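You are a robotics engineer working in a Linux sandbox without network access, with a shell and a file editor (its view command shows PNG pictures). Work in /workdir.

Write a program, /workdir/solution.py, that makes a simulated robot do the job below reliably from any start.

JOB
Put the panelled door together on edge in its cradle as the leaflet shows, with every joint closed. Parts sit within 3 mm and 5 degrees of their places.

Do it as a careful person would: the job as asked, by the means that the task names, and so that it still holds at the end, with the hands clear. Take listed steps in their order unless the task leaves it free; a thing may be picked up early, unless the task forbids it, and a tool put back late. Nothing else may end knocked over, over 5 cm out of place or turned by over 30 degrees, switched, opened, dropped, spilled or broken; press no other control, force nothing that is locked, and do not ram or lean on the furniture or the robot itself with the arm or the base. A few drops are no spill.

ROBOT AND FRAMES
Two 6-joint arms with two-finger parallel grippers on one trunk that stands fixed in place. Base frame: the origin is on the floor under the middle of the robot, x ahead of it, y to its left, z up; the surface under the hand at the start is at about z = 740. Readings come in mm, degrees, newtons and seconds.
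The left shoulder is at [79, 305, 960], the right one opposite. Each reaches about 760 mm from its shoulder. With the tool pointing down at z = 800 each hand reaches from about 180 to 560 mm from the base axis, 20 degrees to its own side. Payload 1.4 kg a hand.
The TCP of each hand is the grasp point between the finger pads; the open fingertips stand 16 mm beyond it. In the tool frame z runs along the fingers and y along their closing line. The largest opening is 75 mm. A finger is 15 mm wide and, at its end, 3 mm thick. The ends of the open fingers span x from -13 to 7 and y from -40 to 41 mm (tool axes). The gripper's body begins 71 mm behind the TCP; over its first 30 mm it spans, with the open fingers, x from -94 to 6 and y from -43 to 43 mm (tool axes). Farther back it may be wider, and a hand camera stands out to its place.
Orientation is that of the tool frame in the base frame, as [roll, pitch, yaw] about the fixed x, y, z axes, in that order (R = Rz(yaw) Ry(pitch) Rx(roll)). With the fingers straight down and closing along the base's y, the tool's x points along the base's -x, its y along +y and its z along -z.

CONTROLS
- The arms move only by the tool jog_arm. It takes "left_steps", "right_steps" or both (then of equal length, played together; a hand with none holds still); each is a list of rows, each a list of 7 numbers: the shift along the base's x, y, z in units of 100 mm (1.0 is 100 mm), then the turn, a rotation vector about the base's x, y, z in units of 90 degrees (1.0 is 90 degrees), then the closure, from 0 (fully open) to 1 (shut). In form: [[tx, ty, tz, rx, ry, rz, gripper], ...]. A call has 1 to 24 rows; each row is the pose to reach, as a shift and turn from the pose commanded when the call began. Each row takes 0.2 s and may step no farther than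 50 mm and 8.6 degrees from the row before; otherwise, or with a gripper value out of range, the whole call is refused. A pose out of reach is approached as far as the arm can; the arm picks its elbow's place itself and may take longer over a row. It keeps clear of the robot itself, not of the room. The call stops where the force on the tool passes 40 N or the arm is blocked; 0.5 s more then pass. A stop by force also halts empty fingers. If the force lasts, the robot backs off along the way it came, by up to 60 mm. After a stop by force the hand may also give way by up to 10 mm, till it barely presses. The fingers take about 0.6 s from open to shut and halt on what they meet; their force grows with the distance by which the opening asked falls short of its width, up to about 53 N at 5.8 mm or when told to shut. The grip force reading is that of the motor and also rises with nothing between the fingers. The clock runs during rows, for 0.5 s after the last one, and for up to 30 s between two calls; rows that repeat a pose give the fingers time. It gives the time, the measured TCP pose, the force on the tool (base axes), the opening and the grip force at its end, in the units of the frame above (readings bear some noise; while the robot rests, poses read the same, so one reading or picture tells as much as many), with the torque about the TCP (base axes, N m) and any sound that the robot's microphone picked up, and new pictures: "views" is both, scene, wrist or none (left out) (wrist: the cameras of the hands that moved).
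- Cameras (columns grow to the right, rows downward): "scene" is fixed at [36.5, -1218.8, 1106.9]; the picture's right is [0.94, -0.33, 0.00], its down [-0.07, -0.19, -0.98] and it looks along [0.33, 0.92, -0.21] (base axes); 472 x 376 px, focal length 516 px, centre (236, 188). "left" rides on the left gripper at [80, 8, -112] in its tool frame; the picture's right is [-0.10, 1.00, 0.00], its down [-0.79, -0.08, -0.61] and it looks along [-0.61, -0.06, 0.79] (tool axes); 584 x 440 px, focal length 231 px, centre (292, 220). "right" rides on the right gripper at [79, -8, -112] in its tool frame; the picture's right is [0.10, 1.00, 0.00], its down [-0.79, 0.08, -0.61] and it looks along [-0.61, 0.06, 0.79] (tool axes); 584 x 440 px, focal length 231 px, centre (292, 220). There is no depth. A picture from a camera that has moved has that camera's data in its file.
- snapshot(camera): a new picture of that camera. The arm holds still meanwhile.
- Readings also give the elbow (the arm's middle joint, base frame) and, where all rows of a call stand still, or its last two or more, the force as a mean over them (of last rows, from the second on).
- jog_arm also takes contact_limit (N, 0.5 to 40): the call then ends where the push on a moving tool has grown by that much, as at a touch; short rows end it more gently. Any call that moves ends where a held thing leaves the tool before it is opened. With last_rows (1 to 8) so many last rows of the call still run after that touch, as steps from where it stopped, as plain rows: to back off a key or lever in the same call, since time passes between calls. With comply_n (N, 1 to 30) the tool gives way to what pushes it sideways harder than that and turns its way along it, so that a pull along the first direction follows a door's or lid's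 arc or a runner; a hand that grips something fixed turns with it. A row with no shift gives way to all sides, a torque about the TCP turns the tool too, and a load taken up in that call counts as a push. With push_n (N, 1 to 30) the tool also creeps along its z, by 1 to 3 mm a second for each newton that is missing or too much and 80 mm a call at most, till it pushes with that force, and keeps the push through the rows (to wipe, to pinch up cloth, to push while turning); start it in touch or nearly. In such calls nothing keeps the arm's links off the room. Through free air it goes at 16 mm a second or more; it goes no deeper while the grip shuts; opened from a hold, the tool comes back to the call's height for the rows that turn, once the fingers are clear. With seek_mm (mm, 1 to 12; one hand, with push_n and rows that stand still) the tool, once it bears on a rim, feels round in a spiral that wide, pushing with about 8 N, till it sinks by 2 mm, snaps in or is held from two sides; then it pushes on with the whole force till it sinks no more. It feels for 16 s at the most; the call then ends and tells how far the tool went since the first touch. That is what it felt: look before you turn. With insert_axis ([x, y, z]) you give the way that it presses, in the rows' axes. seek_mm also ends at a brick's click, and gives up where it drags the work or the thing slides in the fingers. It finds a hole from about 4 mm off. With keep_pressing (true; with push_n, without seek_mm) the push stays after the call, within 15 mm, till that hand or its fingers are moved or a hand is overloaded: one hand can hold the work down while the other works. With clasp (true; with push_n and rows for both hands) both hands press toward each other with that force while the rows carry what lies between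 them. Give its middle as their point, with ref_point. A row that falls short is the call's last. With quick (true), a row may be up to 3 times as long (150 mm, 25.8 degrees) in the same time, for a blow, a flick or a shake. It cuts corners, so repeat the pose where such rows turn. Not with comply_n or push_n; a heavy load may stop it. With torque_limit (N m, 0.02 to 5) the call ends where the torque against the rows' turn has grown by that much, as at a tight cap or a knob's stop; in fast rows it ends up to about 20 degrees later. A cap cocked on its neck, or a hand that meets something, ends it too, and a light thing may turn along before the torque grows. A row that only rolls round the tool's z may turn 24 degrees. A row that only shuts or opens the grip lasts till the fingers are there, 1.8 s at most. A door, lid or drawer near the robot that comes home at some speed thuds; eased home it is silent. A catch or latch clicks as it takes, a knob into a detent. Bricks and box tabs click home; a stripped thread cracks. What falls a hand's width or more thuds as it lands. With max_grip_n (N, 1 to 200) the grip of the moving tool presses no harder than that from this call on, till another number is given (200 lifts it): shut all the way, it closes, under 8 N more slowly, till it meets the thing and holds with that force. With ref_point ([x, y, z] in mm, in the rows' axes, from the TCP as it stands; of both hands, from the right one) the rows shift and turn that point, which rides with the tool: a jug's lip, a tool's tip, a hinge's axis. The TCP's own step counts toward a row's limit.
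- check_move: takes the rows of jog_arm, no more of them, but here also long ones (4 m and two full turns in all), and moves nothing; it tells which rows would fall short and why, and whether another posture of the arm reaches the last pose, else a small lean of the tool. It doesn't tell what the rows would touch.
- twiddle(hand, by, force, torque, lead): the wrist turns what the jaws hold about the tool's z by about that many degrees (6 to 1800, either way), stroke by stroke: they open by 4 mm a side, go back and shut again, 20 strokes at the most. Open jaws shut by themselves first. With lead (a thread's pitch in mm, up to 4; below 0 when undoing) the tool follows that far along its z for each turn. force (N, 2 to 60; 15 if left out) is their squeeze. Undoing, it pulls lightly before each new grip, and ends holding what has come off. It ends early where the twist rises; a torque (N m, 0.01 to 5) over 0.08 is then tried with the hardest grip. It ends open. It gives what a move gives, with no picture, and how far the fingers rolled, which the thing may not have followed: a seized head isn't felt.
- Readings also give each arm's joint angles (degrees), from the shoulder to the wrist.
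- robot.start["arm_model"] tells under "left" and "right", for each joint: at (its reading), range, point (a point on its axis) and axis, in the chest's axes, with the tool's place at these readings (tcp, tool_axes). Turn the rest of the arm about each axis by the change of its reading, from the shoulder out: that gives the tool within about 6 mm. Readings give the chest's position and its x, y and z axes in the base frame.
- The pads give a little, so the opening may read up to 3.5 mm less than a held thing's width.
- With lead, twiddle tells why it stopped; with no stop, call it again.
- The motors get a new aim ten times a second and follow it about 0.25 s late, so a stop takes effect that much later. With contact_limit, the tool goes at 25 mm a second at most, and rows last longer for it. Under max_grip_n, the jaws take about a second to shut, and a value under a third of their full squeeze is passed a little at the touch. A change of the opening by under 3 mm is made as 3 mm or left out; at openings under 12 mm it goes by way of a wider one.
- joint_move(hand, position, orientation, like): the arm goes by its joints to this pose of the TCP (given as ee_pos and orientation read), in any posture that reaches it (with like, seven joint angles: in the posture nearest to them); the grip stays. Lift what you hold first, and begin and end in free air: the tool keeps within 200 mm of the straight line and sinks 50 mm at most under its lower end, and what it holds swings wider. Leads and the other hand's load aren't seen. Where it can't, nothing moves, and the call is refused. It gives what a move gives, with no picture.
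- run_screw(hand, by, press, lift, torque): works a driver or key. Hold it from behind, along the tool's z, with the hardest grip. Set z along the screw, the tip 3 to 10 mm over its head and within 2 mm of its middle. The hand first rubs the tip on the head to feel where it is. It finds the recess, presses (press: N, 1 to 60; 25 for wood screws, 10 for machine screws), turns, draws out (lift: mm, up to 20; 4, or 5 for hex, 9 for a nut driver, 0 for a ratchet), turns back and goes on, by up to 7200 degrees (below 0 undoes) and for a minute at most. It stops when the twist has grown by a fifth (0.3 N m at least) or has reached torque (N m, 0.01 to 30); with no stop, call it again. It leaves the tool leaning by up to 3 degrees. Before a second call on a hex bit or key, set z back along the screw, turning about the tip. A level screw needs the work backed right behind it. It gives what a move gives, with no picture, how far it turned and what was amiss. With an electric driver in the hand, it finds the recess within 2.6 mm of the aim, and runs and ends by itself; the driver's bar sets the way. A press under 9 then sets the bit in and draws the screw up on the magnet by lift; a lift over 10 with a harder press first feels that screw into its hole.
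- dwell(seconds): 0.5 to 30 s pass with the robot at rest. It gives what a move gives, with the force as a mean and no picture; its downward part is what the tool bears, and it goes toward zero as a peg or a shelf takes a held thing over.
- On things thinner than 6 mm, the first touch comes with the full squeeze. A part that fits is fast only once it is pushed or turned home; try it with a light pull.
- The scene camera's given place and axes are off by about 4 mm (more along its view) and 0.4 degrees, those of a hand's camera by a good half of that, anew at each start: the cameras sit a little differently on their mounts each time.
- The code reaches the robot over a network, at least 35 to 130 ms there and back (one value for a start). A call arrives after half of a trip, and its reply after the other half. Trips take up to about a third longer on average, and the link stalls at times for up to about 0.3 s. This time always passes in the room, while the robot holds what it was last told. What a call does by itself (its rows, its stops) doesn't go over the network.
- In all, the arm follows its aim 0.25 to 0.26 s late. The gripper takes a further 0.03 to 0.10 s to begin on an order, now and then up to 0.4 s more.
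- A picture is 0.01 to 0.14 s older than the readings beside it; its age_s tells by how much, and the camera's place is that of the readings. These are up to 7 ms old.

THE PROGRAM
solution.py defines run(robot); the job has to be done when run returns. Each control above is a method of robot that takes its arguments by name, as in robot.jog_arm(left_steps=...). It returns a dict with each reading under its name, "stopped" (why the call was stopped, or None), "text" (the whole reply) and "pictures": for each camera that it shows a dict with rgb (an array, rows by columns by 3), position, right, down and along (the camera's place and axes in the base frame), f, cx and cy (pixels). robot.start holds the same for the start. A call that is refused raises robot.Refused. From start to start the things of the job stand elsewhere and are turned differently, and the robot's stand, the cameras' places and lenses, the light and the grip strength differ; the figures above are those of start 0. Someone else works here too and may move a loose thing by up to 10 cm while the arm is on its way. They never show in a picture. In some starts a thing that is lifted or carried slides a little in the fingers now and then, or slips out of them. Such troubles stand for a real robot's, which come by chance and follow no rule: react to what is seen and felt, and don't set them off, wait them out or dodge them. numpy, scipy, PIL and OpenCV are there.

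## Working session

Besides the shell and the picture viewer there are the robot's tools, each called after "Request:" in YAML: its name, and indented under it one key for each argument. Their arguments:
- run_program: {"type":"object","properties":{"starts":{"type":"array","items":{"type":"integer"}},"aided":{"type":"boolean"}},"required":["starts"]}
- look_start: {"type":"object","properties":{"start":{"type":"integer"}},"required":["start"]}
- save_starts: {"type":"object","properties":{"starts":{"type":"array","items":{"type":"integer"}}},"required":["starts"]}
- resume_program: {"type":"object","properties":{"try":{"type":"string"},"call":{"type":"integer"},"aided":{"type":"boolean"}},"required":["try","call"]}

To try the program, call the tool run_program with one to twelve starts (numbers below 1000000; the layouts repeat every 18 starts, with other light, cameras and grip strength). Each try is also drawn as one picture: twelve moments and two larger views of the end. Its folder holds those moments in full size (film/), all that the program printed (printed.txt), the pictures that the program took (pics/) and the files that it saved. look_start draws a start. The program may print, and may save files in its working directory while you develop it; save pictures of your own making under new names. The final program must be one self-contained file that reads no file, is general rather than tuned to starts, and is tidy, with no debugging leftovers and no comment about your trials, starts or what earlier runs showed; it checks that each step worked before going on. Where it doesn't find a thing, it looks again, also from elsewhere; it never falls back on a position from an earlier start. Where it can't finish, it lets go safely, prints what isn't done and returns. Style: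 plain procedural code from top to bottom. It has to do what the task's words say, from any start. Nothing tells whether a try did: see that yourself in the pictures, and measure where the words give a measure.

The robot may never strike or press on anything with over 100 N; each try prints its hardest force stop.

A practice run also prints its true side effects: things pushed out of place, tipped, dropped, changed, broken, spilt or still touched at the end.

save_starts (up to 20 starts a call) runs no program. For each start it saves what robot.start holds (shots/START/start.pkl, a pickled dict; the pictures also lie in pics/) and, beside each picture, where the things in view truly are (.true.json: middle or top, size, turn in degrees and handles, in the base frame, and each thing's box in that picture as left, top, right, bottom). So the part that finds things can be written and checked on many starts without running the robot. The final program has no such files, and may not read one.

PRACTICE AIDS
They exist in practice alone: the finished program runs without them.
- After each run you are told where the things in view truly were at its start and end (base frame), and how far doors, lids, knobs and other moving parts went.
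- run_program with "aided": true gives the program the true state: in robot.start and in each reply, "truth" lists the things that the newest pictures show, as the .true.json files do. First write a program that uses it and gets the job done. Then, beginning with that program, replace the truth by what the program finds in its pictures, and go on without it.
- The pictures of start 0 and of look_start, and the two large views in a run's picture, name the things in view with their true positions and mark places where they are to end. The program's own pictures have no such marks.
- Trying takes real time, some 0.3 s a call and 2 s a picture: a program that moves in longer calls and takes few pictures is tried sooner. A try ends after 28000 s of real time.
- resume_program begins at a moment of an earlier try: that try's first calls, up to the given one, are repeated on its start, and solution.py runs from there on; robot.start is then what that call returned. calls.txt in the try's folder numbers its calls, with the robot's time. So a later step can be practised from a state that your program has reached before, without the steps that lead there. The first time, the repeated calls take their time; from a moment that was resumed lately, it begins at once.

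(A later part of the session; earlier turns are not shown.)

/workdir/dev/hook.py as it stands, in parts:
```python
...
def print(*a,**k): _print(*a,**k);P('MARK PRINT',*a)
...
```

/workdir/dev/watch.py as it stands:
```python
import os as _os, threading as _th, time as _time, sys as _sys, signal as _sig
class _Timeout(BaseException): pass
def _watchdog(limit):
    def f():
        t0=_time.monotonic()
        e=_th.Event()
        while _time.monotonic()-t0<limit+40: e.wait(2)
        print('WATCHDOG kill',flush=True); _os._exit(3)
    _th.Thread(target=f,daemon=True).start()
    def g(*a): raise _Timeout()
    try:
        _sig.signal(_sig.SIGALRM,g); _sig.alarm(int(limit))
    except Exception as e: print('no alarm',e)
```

```bash
cd /workdir; sed -n 1,370p src/g_work.py
```

```text
# ---------------------------------------------------------------- taking parts

def reach_for(S, name, hand, G, opening):
    """Brings open fingers to the pose G on a part. Tells whether the part was still in its place."""
    planned = where(S, name)
    set_fingers(S, hand, opening)
    travel(S, hand, solve(S, hand, backed(planned @ G, 45)))
    for distance in (22, 0):
        view = look(S, hand)
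        check_length(S, view, name)
        count, quality = view["seen"].get("holder", (0, 0))
        if name in S.in_holder and name in view["lost"] and (count < 30 or quality < 0.75):
            S.missing = S.missing | S.in_holder | {"holder"}
        if name in S.missing or np.linalg.norm((where(S, name) - planned)[:3, 3]) > 14:
            return False
        settle(S, hand, backed(where(S, name) @ G, distance), 1.5)
    return True


def close_on(S, name, hand, G):
    """Shuts a hand on a part. Tells whether the part now lies between its pads; if not, the hand has withdrawn."""
    width, opening = width_in(KINDS[name], G), S.arms[hand].width
    set_fingers(S, hand, 0)
    if name in RAILS and abs(S.arms[hand].width - GRIP_WIDTH["muntin"] + 0.6) < 1.2 and not S.things[name].hand and "muntin" not in S.done:
        swap(S, name, "muntin")
        S.unsure = S.unsure | {name}
    if name in S.in_holder and S.arms[hand].width < 1.5:
        lose(S, name)
    if name in S.unsure or not width - (7.5 if name in PANELS else 5.5) < S.arms[hand].width < width + 2.5:
        set_fingers(S, hand, opening)
        glide(S, hand, backed(hand_pose(S, hand), 45))
        return False
    T = hand_pose(S, hand)
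    off = inv(T) @ where(S, name) @ G
    off = twist(np.r_[off[:3, 3], turn_of(off)] * (1, 0, 1, 0, 1, 0))
    define(S, name, T @ off @ inv(G), (2.5, 0.4, 2.5, 1, 1.5, 0.7), hand_state(S, hand)[1], hand, T)
    S.arms[hand].holds, S.in_holder = name, S.in_holder - {name}
    return True


def take(S, name, hand, G):
    """Grasps a part. Tells whether that has worked."""
    S.failures.append((name, hand, where(S, name) @ G))
    if reach_for(S, name, hand, G, opening_for(S, name, G)) and close_on(S, name, hand, G):
        S.failures.pop()
    return S.arms[hand].holds == name


def turn_round(S, name):
    """Turns a part that can't be taken as it lies, by pinching it askew. A panel turns its holder along."""
    things = S.in_holder | {"holder"} if name in S.in_holder else {name}
    so_far, opening = S.holder_turn * (name in PANELS), GRIP_WIDTH[KINDS[name]] + 30
    before, options = where(S, min(things, key=len)), []
    G, dislike = all_grasps(KINDS[name])
    for angle in np.array([-24, -16, -8, 8, 16, 24]) - so_far:
        trial, cost = fork(S), abs(angle + so_far) / 8
        for thing in things:
            define(trial, thing, turned(where(S, thing), angle * EZ, where(S, name)[:3, 3]), 0.1)
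        if name not in PANELS and gap(part_balls(name, where(trial, name)), pose(None, 5 * EZ), obstacles(S, skip=name)) < 3:
            continue
        for part in sorted(things - {"holder"}):
            plan = plan_part(trial, part)
            cost += plan.cost if plan else np.inf if part == name else 30
            define(trial, part, seat(S, part), 0.1)
        poses = where(S, name) @ G
        poses[:, :3, :3] = rot(angle * EZ) @ poses[:, :3, :3]
        for hand in HANDS if np.isfinite(cost) and 4 < abs(angle) < 30 else ():
            take_cost, has_room = takings(S, name, hand, poses, opening)
            take_cost += np.linalg.norm((poses - where(S, name))[:, :2, 3], axis=1) / 20
            options += [(cost + take_cost[k], hand, poses[k], angle) for k, in cheapest(take_cost + dislike, has_room, 1)]
    if not options:
        raise Trouble(f"no hand can bring the {name} to its place")
    _, hand, T, angle = min(options, key=lambda option: option[0])
    park(S, OTHER[hand])
    if reach_for(S, name, hand, inv(where(S, name)) @ T, opening):
        for less in (8, 14, 20, 26, 32, 38, 75, 12):
            set_fingers(S, hand, opening - less)
        for thing in things:
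            define(S, thing, turned(where(S, thing), angle * EZ, T[:3, 3]), (5, 5, 0.2, 0.2, 0.2, 4))
        S.missing, S.holder_turn = S.missing | things, S.holder_turn + angle * (name in PANELS)
        glide(S, hand, backed(hand_pose(S, hand), 45))
        find_missing(S)
        if name in PANELS:
            S.holder_turn += turn_of(where(S, "holder") @ inv(before))[2] - angle


def free_panel(S, name, hand):
    """Draws a panel out of its slot, or leaves it there again if the holder comes along. Tells whether it is out."""
    low, holder = hand_pose(S, hand), where(S, "holder")
    leant = turned(low, -1.5 * np.sign(SLOTS[name][0, 3]) * holder[:3, 1], apply(where(S, name), foot_of(name)))
    move(S, hand, postures(S, hand, [shifted(leant, up * EZ) for up in (0, 0, 8, 16, 26, 36)]))
    settle(S, hand, shifted(leant, 34 * EZ), 4)
    loosen(S, "holder", (2, 2, 0, 0, 0, 1.5))
    with suppress(NoWay):
        view = go_look(S, [OTHER[hand]], corners(S, "holder"), 180, 480)
        refit(S, view, "holder", pose(None, np.outer((12, 22, 32), EZ)), (3, 3, 3, 2, 3, 2))
    park(S, OTHER[hand])
    if where(S, "holder")[2, 3] < TABLE + 8:
        return True
    define(S, "holder", holder, (5, 5, 0.2, 0.2, 0.2, 4))
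    slide(S, name, low @ inv(grip_of(S, name)), -3 * EZ, 8)
    slotted = hand_pose(S, hand)[2, 3] < low[2, 3] + 8
    if slotted:
        let_go(S, name)
        S.in_holder = S.in_holder | {name}
    else:
        settle(S, hand, shifted(low, 45 * EZ), 4)
    S.missing = S.missing | S.in_holder | {"holder"}
    return not slotted


# ---------------------------------------------------------------- taking parts that have fallen

SCOOP_OPENING = 55


def laid(name, T):
    """The pose in which a part comes to lie on the bare table."""
    half = MODELS[KINDS[name]]["high"].max(0)
    k = np.argmax(np.abs(T[2, :3]) * (half < 20))
    R = Rot.align_vectors([EZ], [T[:3, k] * np.sign(T[2, k])])[0].as_matrix()
    return pose(R @ T[:3, :3], (*T[:2, 3], TABLE + half[k]))


def touches(S, points):
    """Poses of a hand in which the lowest corner of its shut fingertips is at one of the points."""
    rng = np.random.default_rng(len(S.failures))
    R = Rot.from_euler("ZYZ", rng.uniform((-180, 115, -180), (180, 180, 180), (3000, 3)), degrees=True).as_matrix()
    tips = FINGERTIPS - np.clip(4 * R[:, 2], -1, 1) * (6, 2, 0)
    return pose(R, rng.choice(points, len(R)) - (R @ tips[..., None])[..., 0])


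@cache
def scoop_paths(length, slope):
    """Turns that raise a panel from this slope, and tool poses that do it, in a level frame at its far edge."""
    level = [tool((14 - length, aside * (200 - length), 3), 0, 90, roll) @ pose(rot(skew * EY))
             for roll in (90, -90) for skew in range(-40, 41, 10) for aside in (-0.36, 0, 0.36)]
    x, _, z = rot(slope * EY) @ (-length, 0, 0)
    low, turns, paths = max(z - 10, 5.5), [], []
    for end in np.maximum((30, 40, 50, 60), slope + 10):
        for T in pose(rot(end * EY)) @ np.array(level):
            tip = apply(T, FINGERTIPS - np.sign(T[2, 1]) * SCOOP_OPENING / 2 * EY)
            spots = np.array([(x - 15, tip[1], low + 37), (x - 12, tip[1], low), (x + 12, tip[1], low), tip, tip + 40 * EZ])
            turns.append(pose(rot((end - slope) * EY)))
            paths.append(shifted(T, spots - tip))
    return np.array(turns), np.array(paths)


def roomy(S, hand, runs, cost, opening, boxes, margins, count):
    """Indices of the cheapest runs of tool poses that keep these margins from the boxes."""
    def has_room(k):
        return np.all(clearance(S, hand, solve(S, hand, runs[k]), hand_balls(opening), boxes) > margins)

    return [k for k, in cheapest(cost, has_room, count)]


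def side_by_side(S, hand, path, touch):
    """Whether a hand can scoop along a path while the other one is at the pose touch."""
    Q, R = solve(S, hand, path[1:4]), solve(S, OTHER[hand], touch)
    scooper, helper = arm_bodies(S, hand, Q[0]) + arm_bodies(S, hand, Q[2]), arm_bodies(S, OTHER[hand], R[0])
    return (clearance(S, OTHER[hand], R, hand_balls(0), as_boxes(scooper)).min() > 20
            and clearance(S, hand, Q, hand_balls(SCOOP_OPENING), as_boxes(helper)).min() > 20)


def scoops(S, name):
    """Ways to take a panel that lies about flat: one hand presses on its far tongue, the other gets under the near one."""
    T, boxes, shut = where(S, name), obstacles(S, skip=name, berth=8), hand_balls(0)
    normal = T[:3, 0] * np.sign(T[2, 0])
    for edge in (50 * EY, -50 * EY, 75 * EZ, -75 * EZ) if name in PANELS else ():
        length, way = 2 * np.abs(edge).sum(), T[:3, :3] @ np.sign(edge)
        along, slope = np.cross(normal, way), -np.degrees(np.arcsin(way[2]))
        if abs(along[2]) > 0.2 or not -3 < slope < 50:
            continue
        F = pose(rot(-slope * along) @ np.array([way, along, normal]).T, apply(T, edge) - 3 * normal)
        turns, paths = (F @ poses for poses in scoop_paths(length, round(slope)))
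        presses = touches(S, apply(T, edge) + 3 * normal - 6 * way + np.outer((-0.3, 0, 0.3), (200 - length) * along))
        raised, presses = turns @ inv(F) @ T, presses[presses[:, :3, 2] @ way < 0.2]
        presses = np.stack([presses, backed(presses, 45)], 1)
        path_cost, press_cost = (np.abs((poses[:, 0, :3, 3] - F[:3, 3]) @ along) / 40 for poses in (paths, presses))
        path_cost += 3 * np.abs(paths[:, 0, :3, 2] @ along) - 3 * paths[:, 0, 2, 2]
        press_cost += presses[:, 0, :3, 2] @ (2 * way + 3 * EZ)
        for hand, helper in OTHER.items():
            cost = path_cost + awkward(S, hand, paths) + shunned(S, name, hand, paths[:, 3])
            help_cost = press_cost + awkward(S, helper, presses) + shunned(S, name, helper, presses[:, 0])
            some_paths = roomy(S, hand, paths, cost, SCOOP_OPENING, boxes, (10, 0, 0, 5, 5), 12)
            some_presses = roomy(S, helper, presses, help_cost, 0, boxes, 1, 60 * bool(some_paths))
            for k in some_paths:
                panel = as_boxes([(MODELS["panel"], raised[k])])
                fitting = (j for j in some_presses if gap(shut[shut[:, 2] < 0], presses[j, 0], panel) > 3
                           and side_by_side(S, hand, paths[k], presses[j]))
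                for j in islice(fitting, 1):
                    yield cost[k] + help_cost[j], hand, *(inv(T) @ P for P in (paths[k], presses[j, 0], F, raised[k]))


def scoop(S, name):
    """Takes a panel that lies about flat. Tells whether there was a way to try."""
    best = min(scoops(S, name), key=lambda option: option[0], default=None)
    if best is None:
        return False
    _, hand, path, touch, edge, raised = best
    helper, T = OTHER[hand], where(S, name)
    S.failures += [(name, hand, T @ path[3]), (name, helper, T @ touch)]
    park(S, helper)
    set_fingers(S, hand, SCOOP_OPENING)
    travel(S, hand, solve(S, hand, T @ path[0]))
    look(S, hand)
    if name in S.missing or not reach_for(S, name, helper, backed(touch, 5), 0):
        return True
    T = where(S, name)
    path, touch, pivot, raised = (T @ P for P in (path, touch, edge @ pose(None, -18 * EX), raised))
    bear(S, helper, [touch] * 4, -10 * EZ, apply(touch, FINGERTIPS))
    tipped = turned(T, 7 * pivot[:3, 1] * (corners(S, name)[:, 2].max() < TABLE + 20), pivot[:3, 3])
    define(S, name, tipped, (2, 2, 0.3, 0.3, 3, 1), thing_state(S, name)[1], frame=pivot)
    look(S, hand)
    if np.ptp(corners(S, name)[:, 2]) > 15:
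        settle(S, hand, path[1], 1.5)
        glide(S, hand, path[2], 4)
        glide(S, hand, path[3], 5)
        settle(S, hand, path[3], 4)
        define(S, name, raised, 1.0)
        close_on(S, name, hand, inv(raised) @ path[3])
    bear(S, helper, [hand_pose(S, helper)], 2 * EZ, apply(touch, FINGERTIPS))
    glide(S, helper, backed(hand_pose(S, helper), 50))
    set_fingers(S, helper, 45)
    if S.arms[hand].holds:
        glide(S, hand, shifted(hand_pose(S, hand), 40 * EZ))
        loosen(S, name, (3, 0.1, 4, 0.3, 4, 0.3), hand_pose(S, hand))
        look(S, helper)
    else:
        lose(S, name)
    park(S, helper)
    return True


def can_take(S, name):
    G, _ = pick_grasps(S, name)
    for hand in HANDS:
        cost, has_room = takings(S, name, hand, where(S, name) @ G, opening_for(S, name, G) + 8)
        if cheapest(np.where(cost < 3, cost, np.inf), has_room, 1):
            return True
    return any(scoops(S, name))


def drag_ways(S, name, tips):
    """Hands, tool poses and shifts, shortest first, that drag a part over the table to where it can be taken."""
    T, boxes, starts = where(S, name), obstacles(S, skip=name), touches(S, [tips])
    for way in [length * rot(angle * EZ) @ EX for length in (45, 80, 120, 170, 230) for angle in range(0, 360, 20)]:
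        path, trial = np.linspace(0, way, 9), fork(S)
        room = gap(part_balls(name, T), pose(None, path + 4 * EZ), boxes)
        define(trial, name, laid(name, shifted(T, way)), 0.1)
        if (room.min() < min(room[0] - 1, 2) or gap(part_balls(name, where(trial, name)), pose(None, 8 * EZ), boxes) < 6
                or (T[:3, 3] + way)[0] < min(S.front + 40, T[0, 3]) or not can_take(trial, name)):
            continue
        poses = shifted(starts[:, None], np.vstack([path[::2] + 10 * EZ, 45 * EZ, way + 45 * EZ]))
        cost = np.array([awkward(S, hand, poses) + shunned(S, name, hand, starts) + 4 * starts[:, 2, 2] for hand in HANDS])
        for h, k in cheapest(cost, lambda h, k: clearance(S, HANDS[h], solve(S, HANDS[h], poses[k]), hand_balls(0), boxes).min() > 6, 1):
            yield HANDS[h], starts[k], way


def drag(S, name):
    """Drags a fallen part to a better place, with the shut fingertips pressed on its top. Tells whether there is one."""
    T = where(S, name)
    tips = T[:3, 3] + EZ * min(MODELS[KINDS[name]]["high"][-1 if name in PANELS else 0] / (np.abs(T[2, :3]) + 1e-6))
    for hand, start, way in drag_ways(S, name, tips):
        S.failures.append((name, hand, start))
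        park(S, OTHER[hand])
        set_fingers(S, hand, 0)
        travel(S, hand, solve(S, hand, shifted(start, 45 * EZ)))
        look(S, hand)
        start = shifted(start, (where(S, name) - T)[:3, 3])
        settle(S, hand, shifted(start, 12 * EZ), 2)
        path = np.linspace(0, way, int(np.linalg.norm(way) / 20) + 2)
        for k, shift in enumerate(path):
            force = -5 * EZ + 3 * way / np.linalg.norm(way) * (k > 0)
            bear(S, hand, line(hand_pose(S, hand), shifted(start, shift), 8), force, apply(hand_pose(S, hand), FINGERTIPS))
        define(S, name, shifted(T, way), 1.0)
        lose(S, name)
        bear(S, hand, [hand_pose(S, hand)], 2 * EZ, tips + way)
        glide(S, hand, shifted(hand_pose(S, hand), 70 * EZ))
        set_fingers(S, hand, 75)
        return True
    return False


def fetch(S, name):
    """Picks a part up, unless a hand has it already. Gives the plan for it."""
    for _ in range(10):
        if not any(arm.holds for arm in S.arms.values()):
            sort_sticks(S)
        plan, in_holder = plan_part(S, name), name in S.in_holder
        if S.things[name].hand:
            if plan is None:
                raise Trouble(f"no hand can bring the {name} to its place")
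            return plan
        if plan is None:
            if name not in S.fallen or not (scoop(S, name) or drag(S, name)):
                turn_round(S, name)
            continue
        park(S, OTHER[plan.hand])
        if in_holder:
            loosen(S, "holder", (1.5, 1.5, 0, 0, 0, 0.7))
        if not take(S, name, plan.hand, plan.grasp):
            continue
        if not in_holder:
            glide(S, plan.hand, shifted(hand_pose(S, plan.hand), 34 * EZ))
        if not in_holder or free_panel(S, name, plan.hand):
            look(S, plan.hand)
            return plan
    raise Trouble(f"I can't get hold of the {name}")


def hand_over(S, name, plan):
    giver, taker = plan.hand, plan.then.hand
    S.failures.append((name, giver, plan.place @ grip_of(S, name)))
    travel(S, giver, solve(S, giver, plan.place @ grip_of(S, name)))
    S.failures.pop()
    if name in PANELS:
        loosen(S, name, (2, 0.1, 2, 0.3, 2, 0.3), hand_pose(S, giver))
        with suppress(NoWay):
            go_look(S, [taker], corners(S, name), 190, 330, np.outer(BOTH, where(S, name)[:3, 0]))
    if not take(S, name, taker, plan.then.grasp):
        raise Trouble(f"the {taker} hand didn't get the {name}")
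    S.arms[giver].holds = None
    set_fingers(S, giver, S.arms[giver].width + 18)
    glide(S, giver, backed(hand_pose(S, giver), 55))
    look(S, giver)
    park(S, giver)


# ---------------------------------------------------------------- mating parts

UNDER = {"first panel": ("first rail", "muntin"), "second panel": ("muntin", "second rail"), "top stile": RAILS}
PLAY_OF_FRAME = 12.0
TILT = 2.5


def offset(S, name, point):
    """How far a point of a part is from its place, in the door's axes."""
    return where(S, "cradle")[:3, :3].T @ (apply(where(S, name), point) - apply(seat(S, name), point))


def raised(S, name, up, aside=(0, 0)):
    return shifted(seat(S, name), where(S, "cradle")[:3, :3] @ (*aside, up))


def leaning(goal, pivot, shift, lean):
    """A part's pose, turned about its pivot and shifted from its goal, both in the goal's axes."""
    return goal @ pose(rot(lean), np.add(pivot, shift)) @ pose(None, -np.asarray(pivot, float))


def place(S, name, T, within=1.0, point=(0, 0, 0)):
    """Brings a held part through free air to a pose."""
    grip = grip_of(S, name)
    settle(S, S.things[name].hand, T @ grip, within, apply(inv(grip), point))


def press(S, name, poses, force, point):
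    """Leads a held part through poses while it pushes with a force at one of its points."""
    bear(S, S.things[name].hand, np.array(poses) @ grip_of(S, name), force, apply(where(S, name), point))


def slide(S, name, T, force=(0, 0, 0), steps=4, point=(0, 0, 0)):
    press(S, name, [between(where(S, name), T, min(k / steps, 1)) for k in range(1, steps + 3)], force, point)


def creep(S, name, goal, push, point, floor=-np.inf):
    """Leads a part over its mates in short steps, pushing down at a point, and onward as hard as it takes.
```

```bash
cd /workdir; sed -n 371,730p src/g_work.py
```

```text
    It ends where the point is level with its goal or is held back, or where the part has sunk to the floor."""
    way = (apply(goal, point) - apply(where(S, name), point)) * (1, 1, 0)
    way, onward = way / np.linalg.norm(way), 0.6 * (np.linalg.norm(way) > 6)
    for k in range(16):
        now = apply(where(S, name), point)
        miss = (apply(goal, point) - now) * (1, 1, 0)
        if ends(S, name)[:, 2].max() < floor or onward > push + 3 or (k and miss @ way < 1.5):
            return
        target = now + miss / max(np.linalg.norm(miss) / 4, 1) - 1.5 * EZ
        press(S, name, [shifted(goal, target - apply(goal, point))] * 2, onward * way - push * EZ, point)
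        onward += (target - apply(where(S, name), point)) @ way / (way @ springs(S, S.things[name].hand, now)[1] @ way)


def bring(S, name, plan, aslant):
    """Carries a part to over its seat, and sets the other hand to watch. Gives the hands whose cameras see it.

    The second camera looks across the first one's line of sight, or so many degrees aslant of that."""
    hand, kind = plan.hand, KINDS[name]
    grip, half = grip_of(S, name), MODELS[kind]["high"][0, 1]
    above = leaning(seat(S, name), foot_of(name), (0, 0, DEPTH[kind] + 26), (0, -LEAN.get(kind, 0), 0))
    travel(S, hand, solve(S, hand, above @ grip))
    loosen(S, name, (2, 0.1, 2, 0.3, 2, 0.3), hand_pose(S, hand))
    look(S, hand)
    points = apply(raised(S, name, DEPTH[kind]), foot_of(name) + np.array(
        [(x, y, z) for x in (-11, 11) for y in (-half, 0, half) for z in (-8, 2, 25)]))
    across = rot(aslant * EZ) @ np.cross(EZ, points.mean(0) - camera_state(S, {"hand": hand})[0][:3, 3])
    faces = 0.9 * np.outer(BOTH, across / np.linalg.norm(across)) + 0.44 * EZ
    lowest = raised(S, name, plan.height) @ grip
    later = [body for T in (lowest, withdrawn(kind, lowest)) for body in arm_bodies(S, hand, solve(S, hand, T))]
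    for near, far in ((130 + half / 3, 330), (330, 480)):
        with suppress(NoWay):
            check_length(S, go_look(S, [OTHER[hand]], points, near, far, faces, later), name)
            return [hand, OTHER[hand]]
    return [hand]


def sway(S, amount):
    """Takes the parts that are in the door to be at their seats, but leaning by about so many degrees."""
    carrier, pitch = "cradle", 0.05
    for name in [name for name in SEATS if name in S.done]:
        T = seat(S, name)
        define(S, name, T, (0.3, 0.4, 0.25, pitch, 0.15 + amount, 0.1), thing_state(S, carrier)[1], frame=T @ pose(None, foot_of(name)))
        carrier, pitch = name if name in STILES else carrier, 0.1 + amount / 2


def watch(S, eyes, amount=0.6):
    sway(S, amount)
    for hand in eyes:
        look(S, hand)


def cradle_stile(S, name, eyes):
    """Leads the stile into the cradle, which has no chamfer: one edge first, against an end and a side, then upright."""
    corner = np.array([-10, 140, -18])

    def at(roll, pitch, x, y, z):
        return leaning(seat(S, name), corner, (x - 0.5, 0.5 - y, z), (-pitch, -roll, 0))

    for up in (29, 25):
        place(S, name, at(16, 3, 4.5, 8, up), 1.5, corner)
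        watch(S, eyes)
    slide(S, name, at(16, 3, 4, 8, 15), -EZ, 3, corner * EZ)
    for y in (8, -7):
        creep(S, name, at(16, 3, 3.5, y, 15), 1.5, corner * EZ)
    down = (0, 0, 0.5, 0.5, -1), (0, 0, -6), 6
    for T, force, steps in (((16, -0.5, 2, -2, 15.5), (0, 5, -2), 4), ((16, 0, -2, -1, 15.5), (-2, 3, -2), 3),
                            ((0, 0, -1, -1, 11), (-2, 2, -2), 8), down):
        slide(S, name, at(*T), force, steps, corner * EZ)
    watch(S, eyes)
    if np.diff(ends(S, name)[:, 2])[0] > 10:
        for T, force, steps in (((0, 3, 0.5, -1, 7), (0, 7, -1), 4), ((0, 2, 0.5, -1, 5), (0, 4, -5), 3), down):
            slide(S, name, at(*T), force, steps, corner * EZ)
        watch(S, eyes)
    return ends(S, name)[:, 2].max() < DEPTH[name] - 5


def wiggle(S, name, T, push, yaw=0.0):
    """Pushes a part down toward a pose while the push circles and the part turns to and fro, so that it slips off edges."""
    angles = np.arange(12) * np.pi / 3
    forces = np.c_[2.5 * np.cos(angles), 2.5 * np.sin(angles), np.full(12, -push)]
    poses = [T @ pose(rot(yaw * np.sin(angle / 2) * EZ)) for angle in angles]
    press(S, name, [*poses, T, T], [*forces, -push * EZ, -push * EZ], foot_of(name))


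def ends(S, name):
    """How far the two ends of a part's lower edge are from their places."""
    half = min(MODELS[KINDS[name]]["high"][0, 1], 122) * (name not in STICKS)
    return np.array([offset(S, name, foot_of(name) + s * half * EY) for s in BOTH])


def mouths(S, name):
    """How far the two ends of a part's lower edge are from the openings under them, which sway with the frame."""
    return ends(S, name) - (np.array([offset(S, stick, 75 * EZ) * (1, 1, 0) for stick in UNDER[name]]) if name in UNDER else 0)


def poke(S, name, bias, swing):
    """Lifts a part and sets it down on its mates. Each joint takes a run-up, so that it lags alike each time."""
    hand, grip, depth = S.things[name].hand, grip_of(S, name), DEPTH[KINDS[name]]
    top = depth + (28 if name in PANELS else 11)
    rise = np.linspace(0, top - ends(S, name)[:, 2].min(), 4)[1:]
    heights = [top, top, *np.arange(top, depth + 4, -4), *(depth + np.array([3, 1, -1, -3, -4, -4, -4]))]
    poses = [shifted(where(S, name), up * EZ) for up in rise]
    poses += [leaning(seat(S, name), foot_of(name), bias[:3] + up * EZ, bias[3:]) for up in heights]
    Q = postures(S, hand, [T @ grip for T in poses])
    Q[3:5] += swing
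    send(S, hand, lead(S, hand, Q))


def rub(S, name, way, force, yaw):
    """Leads a stick that bears on the stile a little past its mortise, turns it to and fro there, and leads it back."""
    foot, goal, start = foot_of(name), seat(S, name), where(S, name)
    down = (offset(S, name, foot)[2] - 1) * EZ
    poses = [between(start, leaning(goal, foot, 1.5 * way + down, 0 * EZ), s) for s in np.linspace(0, 1, 9)[1:]]
    poses += [leaning(goal, foot, 1.5 * way + down, s * yaw * EZ) for s in (0, 0.6, 1, 1, 0.3, -0.4, -1, -1, 0)]
    poses += [leaning(goal, foot, s * way + down, 0 * EZ) for s in (1.2, 0.8, 0.4, 0, 0, 0)]
    aside = np.r_[np.linspace(0, 1, 9)[1:], np.ones(9), 0.6, 0.2, np.zeros(4)]
    press(S, name, poses, np.outer(force * aside, goal[:3, :3] @ way) - 3 * EZ, foot)


def coax_stick(S, name, attempt):
    """Rubs a tenon toward its mortise. Beside it, the tenon rides in the groove, which ends at a rail's mortise."""
    off = offset(S, name, foot_of(name)) @ SEATS[name][:3, :3]
    if attempt > 1 or abs(off[0]) > 3 or abs(off[1]) > 7:
        return False
    way = (-off * (1, 1, 0)) / np.linalg.norm(off[:2])
    if abs(off[0]) < 1.2:
        way = EY * (1 if name in RAILS and off[1] < 1.5 else -np.sign(off[1]) * (-1) ** (attempt * (abs(off[1]) < 1)))
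    rub(S, name, way, 3.5 + 1.5 * attempt, 2.5 + 1.5 * attempt)
    wiggle(S, name, raised(S, name, DEPTH["rail"] - 4), 7, 2.5 + 1.5 * attempt)
    return True


def coax_panel(S, name, attempt):
    """Sweeps a panel to and fro till first its lower corner, then the other one drops into its groove.

    The frame sways along, and slips under the panel at the ends of its play."""
    off, side, foot = mouths(S, name), leading_side(S, name), foot_of(name)
    miss, _, height = off[::side][0]
    if (abs(miss) > 4.5 and height > DEPTH["panel"] - 2) or np.abs(off[:, :2]).max() > 9 or height > DEPTH["panel"] + 10:
        return False
    for out in -np.sign(miss) * np.array([0, 1, -1, 1, 0]):
        goal = leaning(seat(S, name), foot, out * (PLAY_OF_FRAME + 4.5 + 1.5 * attempt) * EX, (-side * TILT, 2.5 * out, 1.5 * side * out))
        creep(S, name, goal, 2, foot, DEPTH["panel"] - (5 if out else 45))
    return True


def coax_stile(S, name, attempt):
    """Sweeps the top stile across the frame till the tenons ride in its groove, and along till they find their mortises."""
    off, foot = mouths(S, name), foot_of(name)
    if np.abs(off[:, :2]).max() > 3.5 and off[:, 2].min() > DEPTH[name] - 1.5:
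        return False
    for x, y in -np.sign(off.mean(0)[:2]) * np.array([(0, 0), (1, 0), (-1, 0), (0, 1), (0, -1), (0, 0)]):
        goal = leaning(seat(S, name), foot, (x * (PLAY_OF_FRAME + 2.5 + attempt), y * (9 + attempt), 0), (0, 2.5 * x, 0))
        high_end = np.clip(-12 * np.diff(ends(S, name)[:, 2]), -80, 80) * EY
        creep(S, name, goal, 5, foot + high_end, (DEPTH[name] - 4) * abs(x + y))
    return True


def leading_side(S, name):
    """The end of a part that is nearer to the hand."""
    return 1 if backed(grip_of(S, name), 20)[1, 3] > 0 else -1


def entered(S, name):
    off = mouths(S, name)
    return off[:, 2].max() < DEPTH[KINDS[name]] - 3 and np.abs(off[:, :2]).max() < (5 if name in STICKS else 7)


def enter(S, name, eyes):
    """Sets a part onto its mates, and corrects the aim by where it lands. Tells whether it has gone in."""
    hand, depth, foot = S.things[name].hand, DEPTH[KINDS[name]], foot_of(name)
    coax = coax_stick if name in STICKS else coax_panel if name in PANELS else coax_stile
    swing = np.where(jacobian(hand, S.arms[hand].q, apply(where(S, name), foot))[2] > -0.01, 0.7, -0.7)
    aim = np.array([0, 0.6 * (name in RAILS), 0, -TILT * leading_side(S, name) * (name in PANELS), 0, 0])
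    bias, lags = aim, []
    for _ in range(4 if name in STICKS else 6):
        poke(S, name, bias, swing)
        watch(S, eyes, 0.2)
        landing = inv(seat(S, name)) @ where(S, name)
        lags.append(np.r_[mouths(S, name).mean(0) @ SEATS[name][:3, :3] * (1, 1, 0), turn_of(landing)] - bias)
        bias = aim - np.clip(np.median(lags[1:][-3:] or lags, 0), -8, 8)
        for attempt in range(5):
            if entered(S, name):
                return True
            if attempt == 4 or ends(S, name)[:, 2].max() < depth - 6 or not coax(S, name, attempt):
                break
            watch(S, eyes)
    return False


def let_go(S, name):
    """Eases the push on a part, opens the fingers and draws the hand away."""
    hand, kind = S.things[name].hand, KINDS[name]
    arm = S.arms[hand]
    send(S, hand, [arm.q + arm.sag] * 2)
    T, rows = thing_state(S, name)
    define(S, name, T, 0.3, rows)
    arm.holds = None
    set_fingers(S, hand, max(arm.width, GRIP_WIDTH[kind]) + 14)
    send(S, hand, lead(S, hand, postures(S, hand, line(hand_pose(S, hand), withdrawn(kind, hand_pose(S, hand)), 6))))


def lower(S, name, plan, eyes):
    """Leads a part that has entered down to where the hand lets it go. Tells whether it has got there."""
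    if name in PANELS:
        for up in np.linspace(DEPTH["panel"], plan.height, 5)[1:]:
            slide(S, name, raised(S, name, up), (0, 0, -0.5), 6)
            watch(S, eyes)
        return np.all(np.abs(ends(S, name)) < (6, 6, 76))
    slide(S, name, raised(S, name, -1), (0, 0, -4), 4)
    for push in (12, 18, 24):
        wiggle(S, name, raised(S, name, -1), push)
        slide(S, name, raised(S, name, 0), (0, 0, -2), 1)
        watch(S, eyes)
        if np.all(np.abs(ends(S, name)) < (7, 5, 1.5 + (push > 20))):
            return True
    return False


def draw_out(S, name, eyes):
    """Lifts a part straight out of its seat."""
    for pull in (0, 3, 6):
        off, top = ends(S, name), DEPTH[KINDS[name]] + 10
        if off[:, 2].min() < top - 7:
            slide(S, name, raised(S, name, top, off.mean(0)[:2]), pull * EZ, int((top - off[:, 2].min()) / 8) + 2)
            watch(S, eyes[:pull])


def put_in(S, name, plan):
    T, rows = thing_state(S, name)
    define(S, name, T @ plan.flip, 0, rows, plan.hand)
    S.failures.append((name, plan.hand, seat(S, name) @ grip_of(S, name)))
    mate = cradle_stile if name == "bottom stile" else enter
    for aslant in (0, 45, -45, 0):
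        eyes = bring(S, name, plan, aslant)
        if np.linalg.norm((plan.flip @ grip_of(S, name) - plan.grasp)[:3, 3]) > 30:
            raise Trouble(f"the {name} doesn't sit in the hand as planned")
        if mate(S, name, eyes) and lower(S, name, plan, eyes):
            break
        draw_out(S, name, eyes)
    else:
        raise Trouble(f"the {name} doesn't go in")
    S.failures.pop()
    let_go(S, name)
    S.done.append(name)
    sway(S, 0)


def face_colours(S, view, name):
    """The colours that a view shows of the nearer face of a part in the door."""
    C, (depth, half, _) = camera_state(S, view)[0], MODELS[KINDS[name]]["high"][0]
    T = inv(C) @ seat(S, name)
    face = np.meshgrid(depth * np.sign(inv(T)[0, 3]), np.linspace(-0.7, 0.7, 7) * half, np.arange(-63, 64, 7))
    X = apply(T, np.stack(face, -1).reshape(-1, 3))
    colours, seen = sample(view, view["rgb"], X)
    return colours[seen & (cast(scene_from(S, view, C), X / X[:, 2:])[0] > X[:, 2] - 6)] + 1


def fills_bay(S, view, name):
    """Whether a panel's bay shows dark walnut beside the muntin's light wood."""
    walnut, ash = face_colours(S, view, name), face_colours(S, view, "muntin")
    if min(len(walnut), len(ash)) < 20:
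        return False
    red, green, _ = (walnut / np.median(ash, 0)).T
    return np.mean((green < 0.75) & (red > 1.08 * green)) > 0.8


def check_door(S):
    """Looks at the door, and takes the parts that aren't in their seats off the list of what is done."""
    doubts = set(S.done)
    for _ in range(4):
        sway(S, 0.1)
        newest = S.done[-1]
        loosen(S, newest, 1.5 * np.eye(6)[2])
        view = go_look(S, HANDS, np.vstack([corners(S, name) for name in S.done]), 190, 340, np.array([(-0.8, 0, 0.6), (0.8, 0, 0.6)]))
        for name in [name for name in S.done if name not in PANELS and (name == newest or name in view["lost"])]:
            refit(S, view, name, pose(None, np.arange(0, 25, 6)[:, None] * EZ), (1, 1, 2, 1.5, 1.5, 0.5))
        doubts = {name for name in doubts if not (fills_bay(S, view, name) if name in PANELS else
                                                  name in view["seen"] and ends(S, name)[:, 2].max() < 2)}
        if not doubts:
            return
    for name in doubts:
        S.done.remove(name)
        if name in view["lost"] or name in PANELS:
            lose(S, name)


# ---------------------------------------------------------------- the job

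def back_off(S):
    """After some trouble: eases both arms, frees them from the work and takes the empty hands aside."""
    for hand, arm in sorted(S.arms.items(), key=lambda item: item[1].holds is not None):
        with suppress(Trouble):
            send(S, hand, [arm.q + arm.sag] * 2)
        with suppress(Trouble):
            if arm.holds is None:
                set_fingers(S, hand, min(max(arm.width + 14, 45), 75))
            elif np.linalg.norm(offset(S, arm.holds, foot_of(arm.holds))[:2]) < 30:
                draw_out(S, arm.holds, [hand])
        with suppress(Trouble):
            move(S, hand, np.array(way_out(S, hand, arm.q)))
        with suppress(Trouble):
            look(S, hand)
            if arm.holds is None:
                park(S, hand)


def lay_down(S, hand):
    """Lays what a hand holds on a free spot of the table."""
    name, rng = S.arms[hand].holds, np.random.default_rng(0)
    balls, boxes = carried_balls(S, hand), obstacles(S, hand)
    R = Rot.from_euler("ZYZ", rng.uniform((-180, 90, -180), (180, 180, 180), (3000, 3)), degrees=True).as_matrix()
    T = pose(R, rng.uniform((250, -550, 0), (650, 550, 0), (len(R), 3)))
    T[:, 2, 3] = TABLE + 3 - (apply(T, balls[:, :3])[..., 2] - balls[:, 3]).min(1)
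    T = T[np.argsort((T @ inv(grip_of(S, name)))[:, 2, 3])]
    for low in T[leeway(solve(S, hand, T)) > 8]:
        Q = solve(S, hand, shifted(low, np.array([[0], [30], [60]]) * EZ))
        if leeway(Q).min() > 5 and np.all(clearance(S, hand, Q, balls, boxes) > (1, 25, 35)):
            travel(S, hand, Q[-1])
            glide(S, hand, low)
            let_go(S, name)
            lose(S, name)
            return


def run(robot):
    S, setbacks = new_state(robot), []
    while len(setbacks) < 10 and len(S.done) < len(SEATS):
        count = len(S.done)
        name = next(name for name in (*(arm.holds for arm in S.arms.values()), *SEATS) if name and name not in S.done)
        try:
            plan = fetch(S, name)
            while plan.then:
                hand_over(S, name, plan)
                plan = plan.then
            put_in(S, name, plan)
            check_door(S)
            park_both(S)
        except Trouble as trouble:
            print(f"Trying again: {trouble}.")
            back_off(S)
        setbacks += [name] * (count + 1 - len(S.done))
        for hand, arm in S.arms.items():
            if arm.holds not in PANELS and setbacks.count(arm.holds) in (2, 4, 6):
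                with suppress(Trouble):
                    lay_down(S, hand)
    for hand, arm in S.arms.items():
        with suppress(Trouble):
            if arm.holds:
                lay_down(S, hand)
            park(S, hand)
    left = [name for name in SEATS if name not in S.done]
    print("Not in place: " + ", ".join(left) + "." if left else "The door is together.")
```

```bash
cd /workdir; awk 'length>120 {print FILENAME":"FNR": "length}' src/*.py | tr '\n' ' '; echo; cat dev/sub.py; cat dev/build.py; python3 - <<'E'
import ast,glob
for f in sorted(glob.glob('src/*.py')):
    t=ast.parse(open(f).read())
    print(f,[n.name for n in t.body if isinstance(n,ast.FunctionDef) and not ast.get_docstring(n)])
E
```

```text
src/a_kin.py:142: 121 src/b_see.py:22: 121 src/c_world.py:22: 123 src/c_world.py:51: 121 src/c_world.py:57: 127 src/c_world.py:59: 125 src/c_world.py:176: 121 src/c_world.py:217: 129 src/d_move.py:82: 131 src/d_move.py:97: 122 src/d_move.py:288: 134 src/e_find.py:21: 133 src/e_find.py:42: 121 src/e_find.py:73: 121 src/e_find.py:83: 124 src/e_find.py:97: 129 src/e_find.py:149: 124 src/e_find.py:155: 131 src/e_find.py:192: 122 src/e_find.py:194: 132 src/e_find.py:213: 123 src/e_find.py:222: 121 src/e_find.py:261: 126 src/e_find.py:269: 122 src/e_find.py:285: 124 src/e_find.py:345: 128 src/e_find.py:377: 121 src/e_find.py:393: 124 src/e_lost.py:13: 125 src/e_lost.py:15: 127 src/e_lost.py:54: 124 src/e_lost.py:58: 126 src/e_lost.py:112: 127 src/f_grasp.py:39: 123 src/f_grasp.py:53: 121 src/f_grasp.py:73: 139 src/f_grasp.py:113: 123 src/f_grasp.py:121: 121 src/f_grasp.py:134: 130 src/f_grasp.py:135: 130 src/f_grasp.py:205: 124 src/f_grasp.py:214: 127 src/f_grasp.py:224: 139 src/g_work.py:26: 139 src/g_work.py:61: 125 src/g_work.py:72: 122 src/g_work.py:145: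 124 src/g_work.py:168: 123 src/g_work.py:257: 123 src/g_work.py:258: 137 src/g_work.py:263: 121 src/g_work.py:277: 123 src/g_work.py:412: 136 src/g_work.py:423: 121 src/g_work.py:448: 124 src/g_work.py:463: 127 src/g_work.py:509: 121 src/g_work.py:512: 138 src/g_work.py:518: 124 src/g_work.py:523: 121 src/g_work.py:645: 135 
def sub(f,a,b):
    f='/workdir/'+f;s=open(f).read();assert s.count(a)==1,(f,a,s.count(a));open(f,'w').write(s.replace(a,b))
import sys,glob,base64,zlib
# build.py EXPERIMENT [RUN CALL]
src=''.join(open(f).read() for f in sorted(glob.glob('/workdir/src/*.py')))
if sys.argv[1]=='final': open('/workdir/solution.py','w').write(src);sys.exit()
st='_STATE=None\n'
if len(sys.argv)>2:
    b=open(f'/workdir/runs/{sys.argv[2]}/state_{sys.argv[3]}.pkl','rb').read()
    st=f'import base64,zlib\n_STATE=({sys.argv[3]},zlib.decompress(base64.b64decode("{base64.b64encode(zlib.compress(b)).decode()}")))\n'
open('/workdir/solution.py','w').write(src+'\n'+open('/workdir/dev/watch.py').read()+open('/workdir/dev/hook.py').read()+open('/workdir/dev/drop.py').read()+st+open(f'/workdir/dev/{sys.argv[1]}.py').read())
src/a_kin.py ['pose', 'rot', 'twist', 'turn_of', 'inv', 'apply', 'shifted', 'between', 'fk', 'read_pose']
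src/b_see.py ['camera_pose', 'project']
src/c_world.py ['new_state', 'note_posture', 'take_readings', 'foot_pose', 'thing_state', 'camera_state', 'hand_pose', 'where', 'gripper_body']
src/d_move.py ['part_balls', 'as_boxes', 'grown', 'box_distances', 'gap', 'carried_balls', 'glide', 'set_fingers']
src/e_find.py ['blank_view', 'park_both', 'corners']
src/e_lost.py ['inner_points']
src/f_grasp.py ['seat', 'backed', 'pick_poses', 'pick_grasps', 'meeting_places']
src/g_work.py ['can_take', 'hand_over', 'raised', 'slide', 'watch', 'entered', 'put_in', 'run']
```

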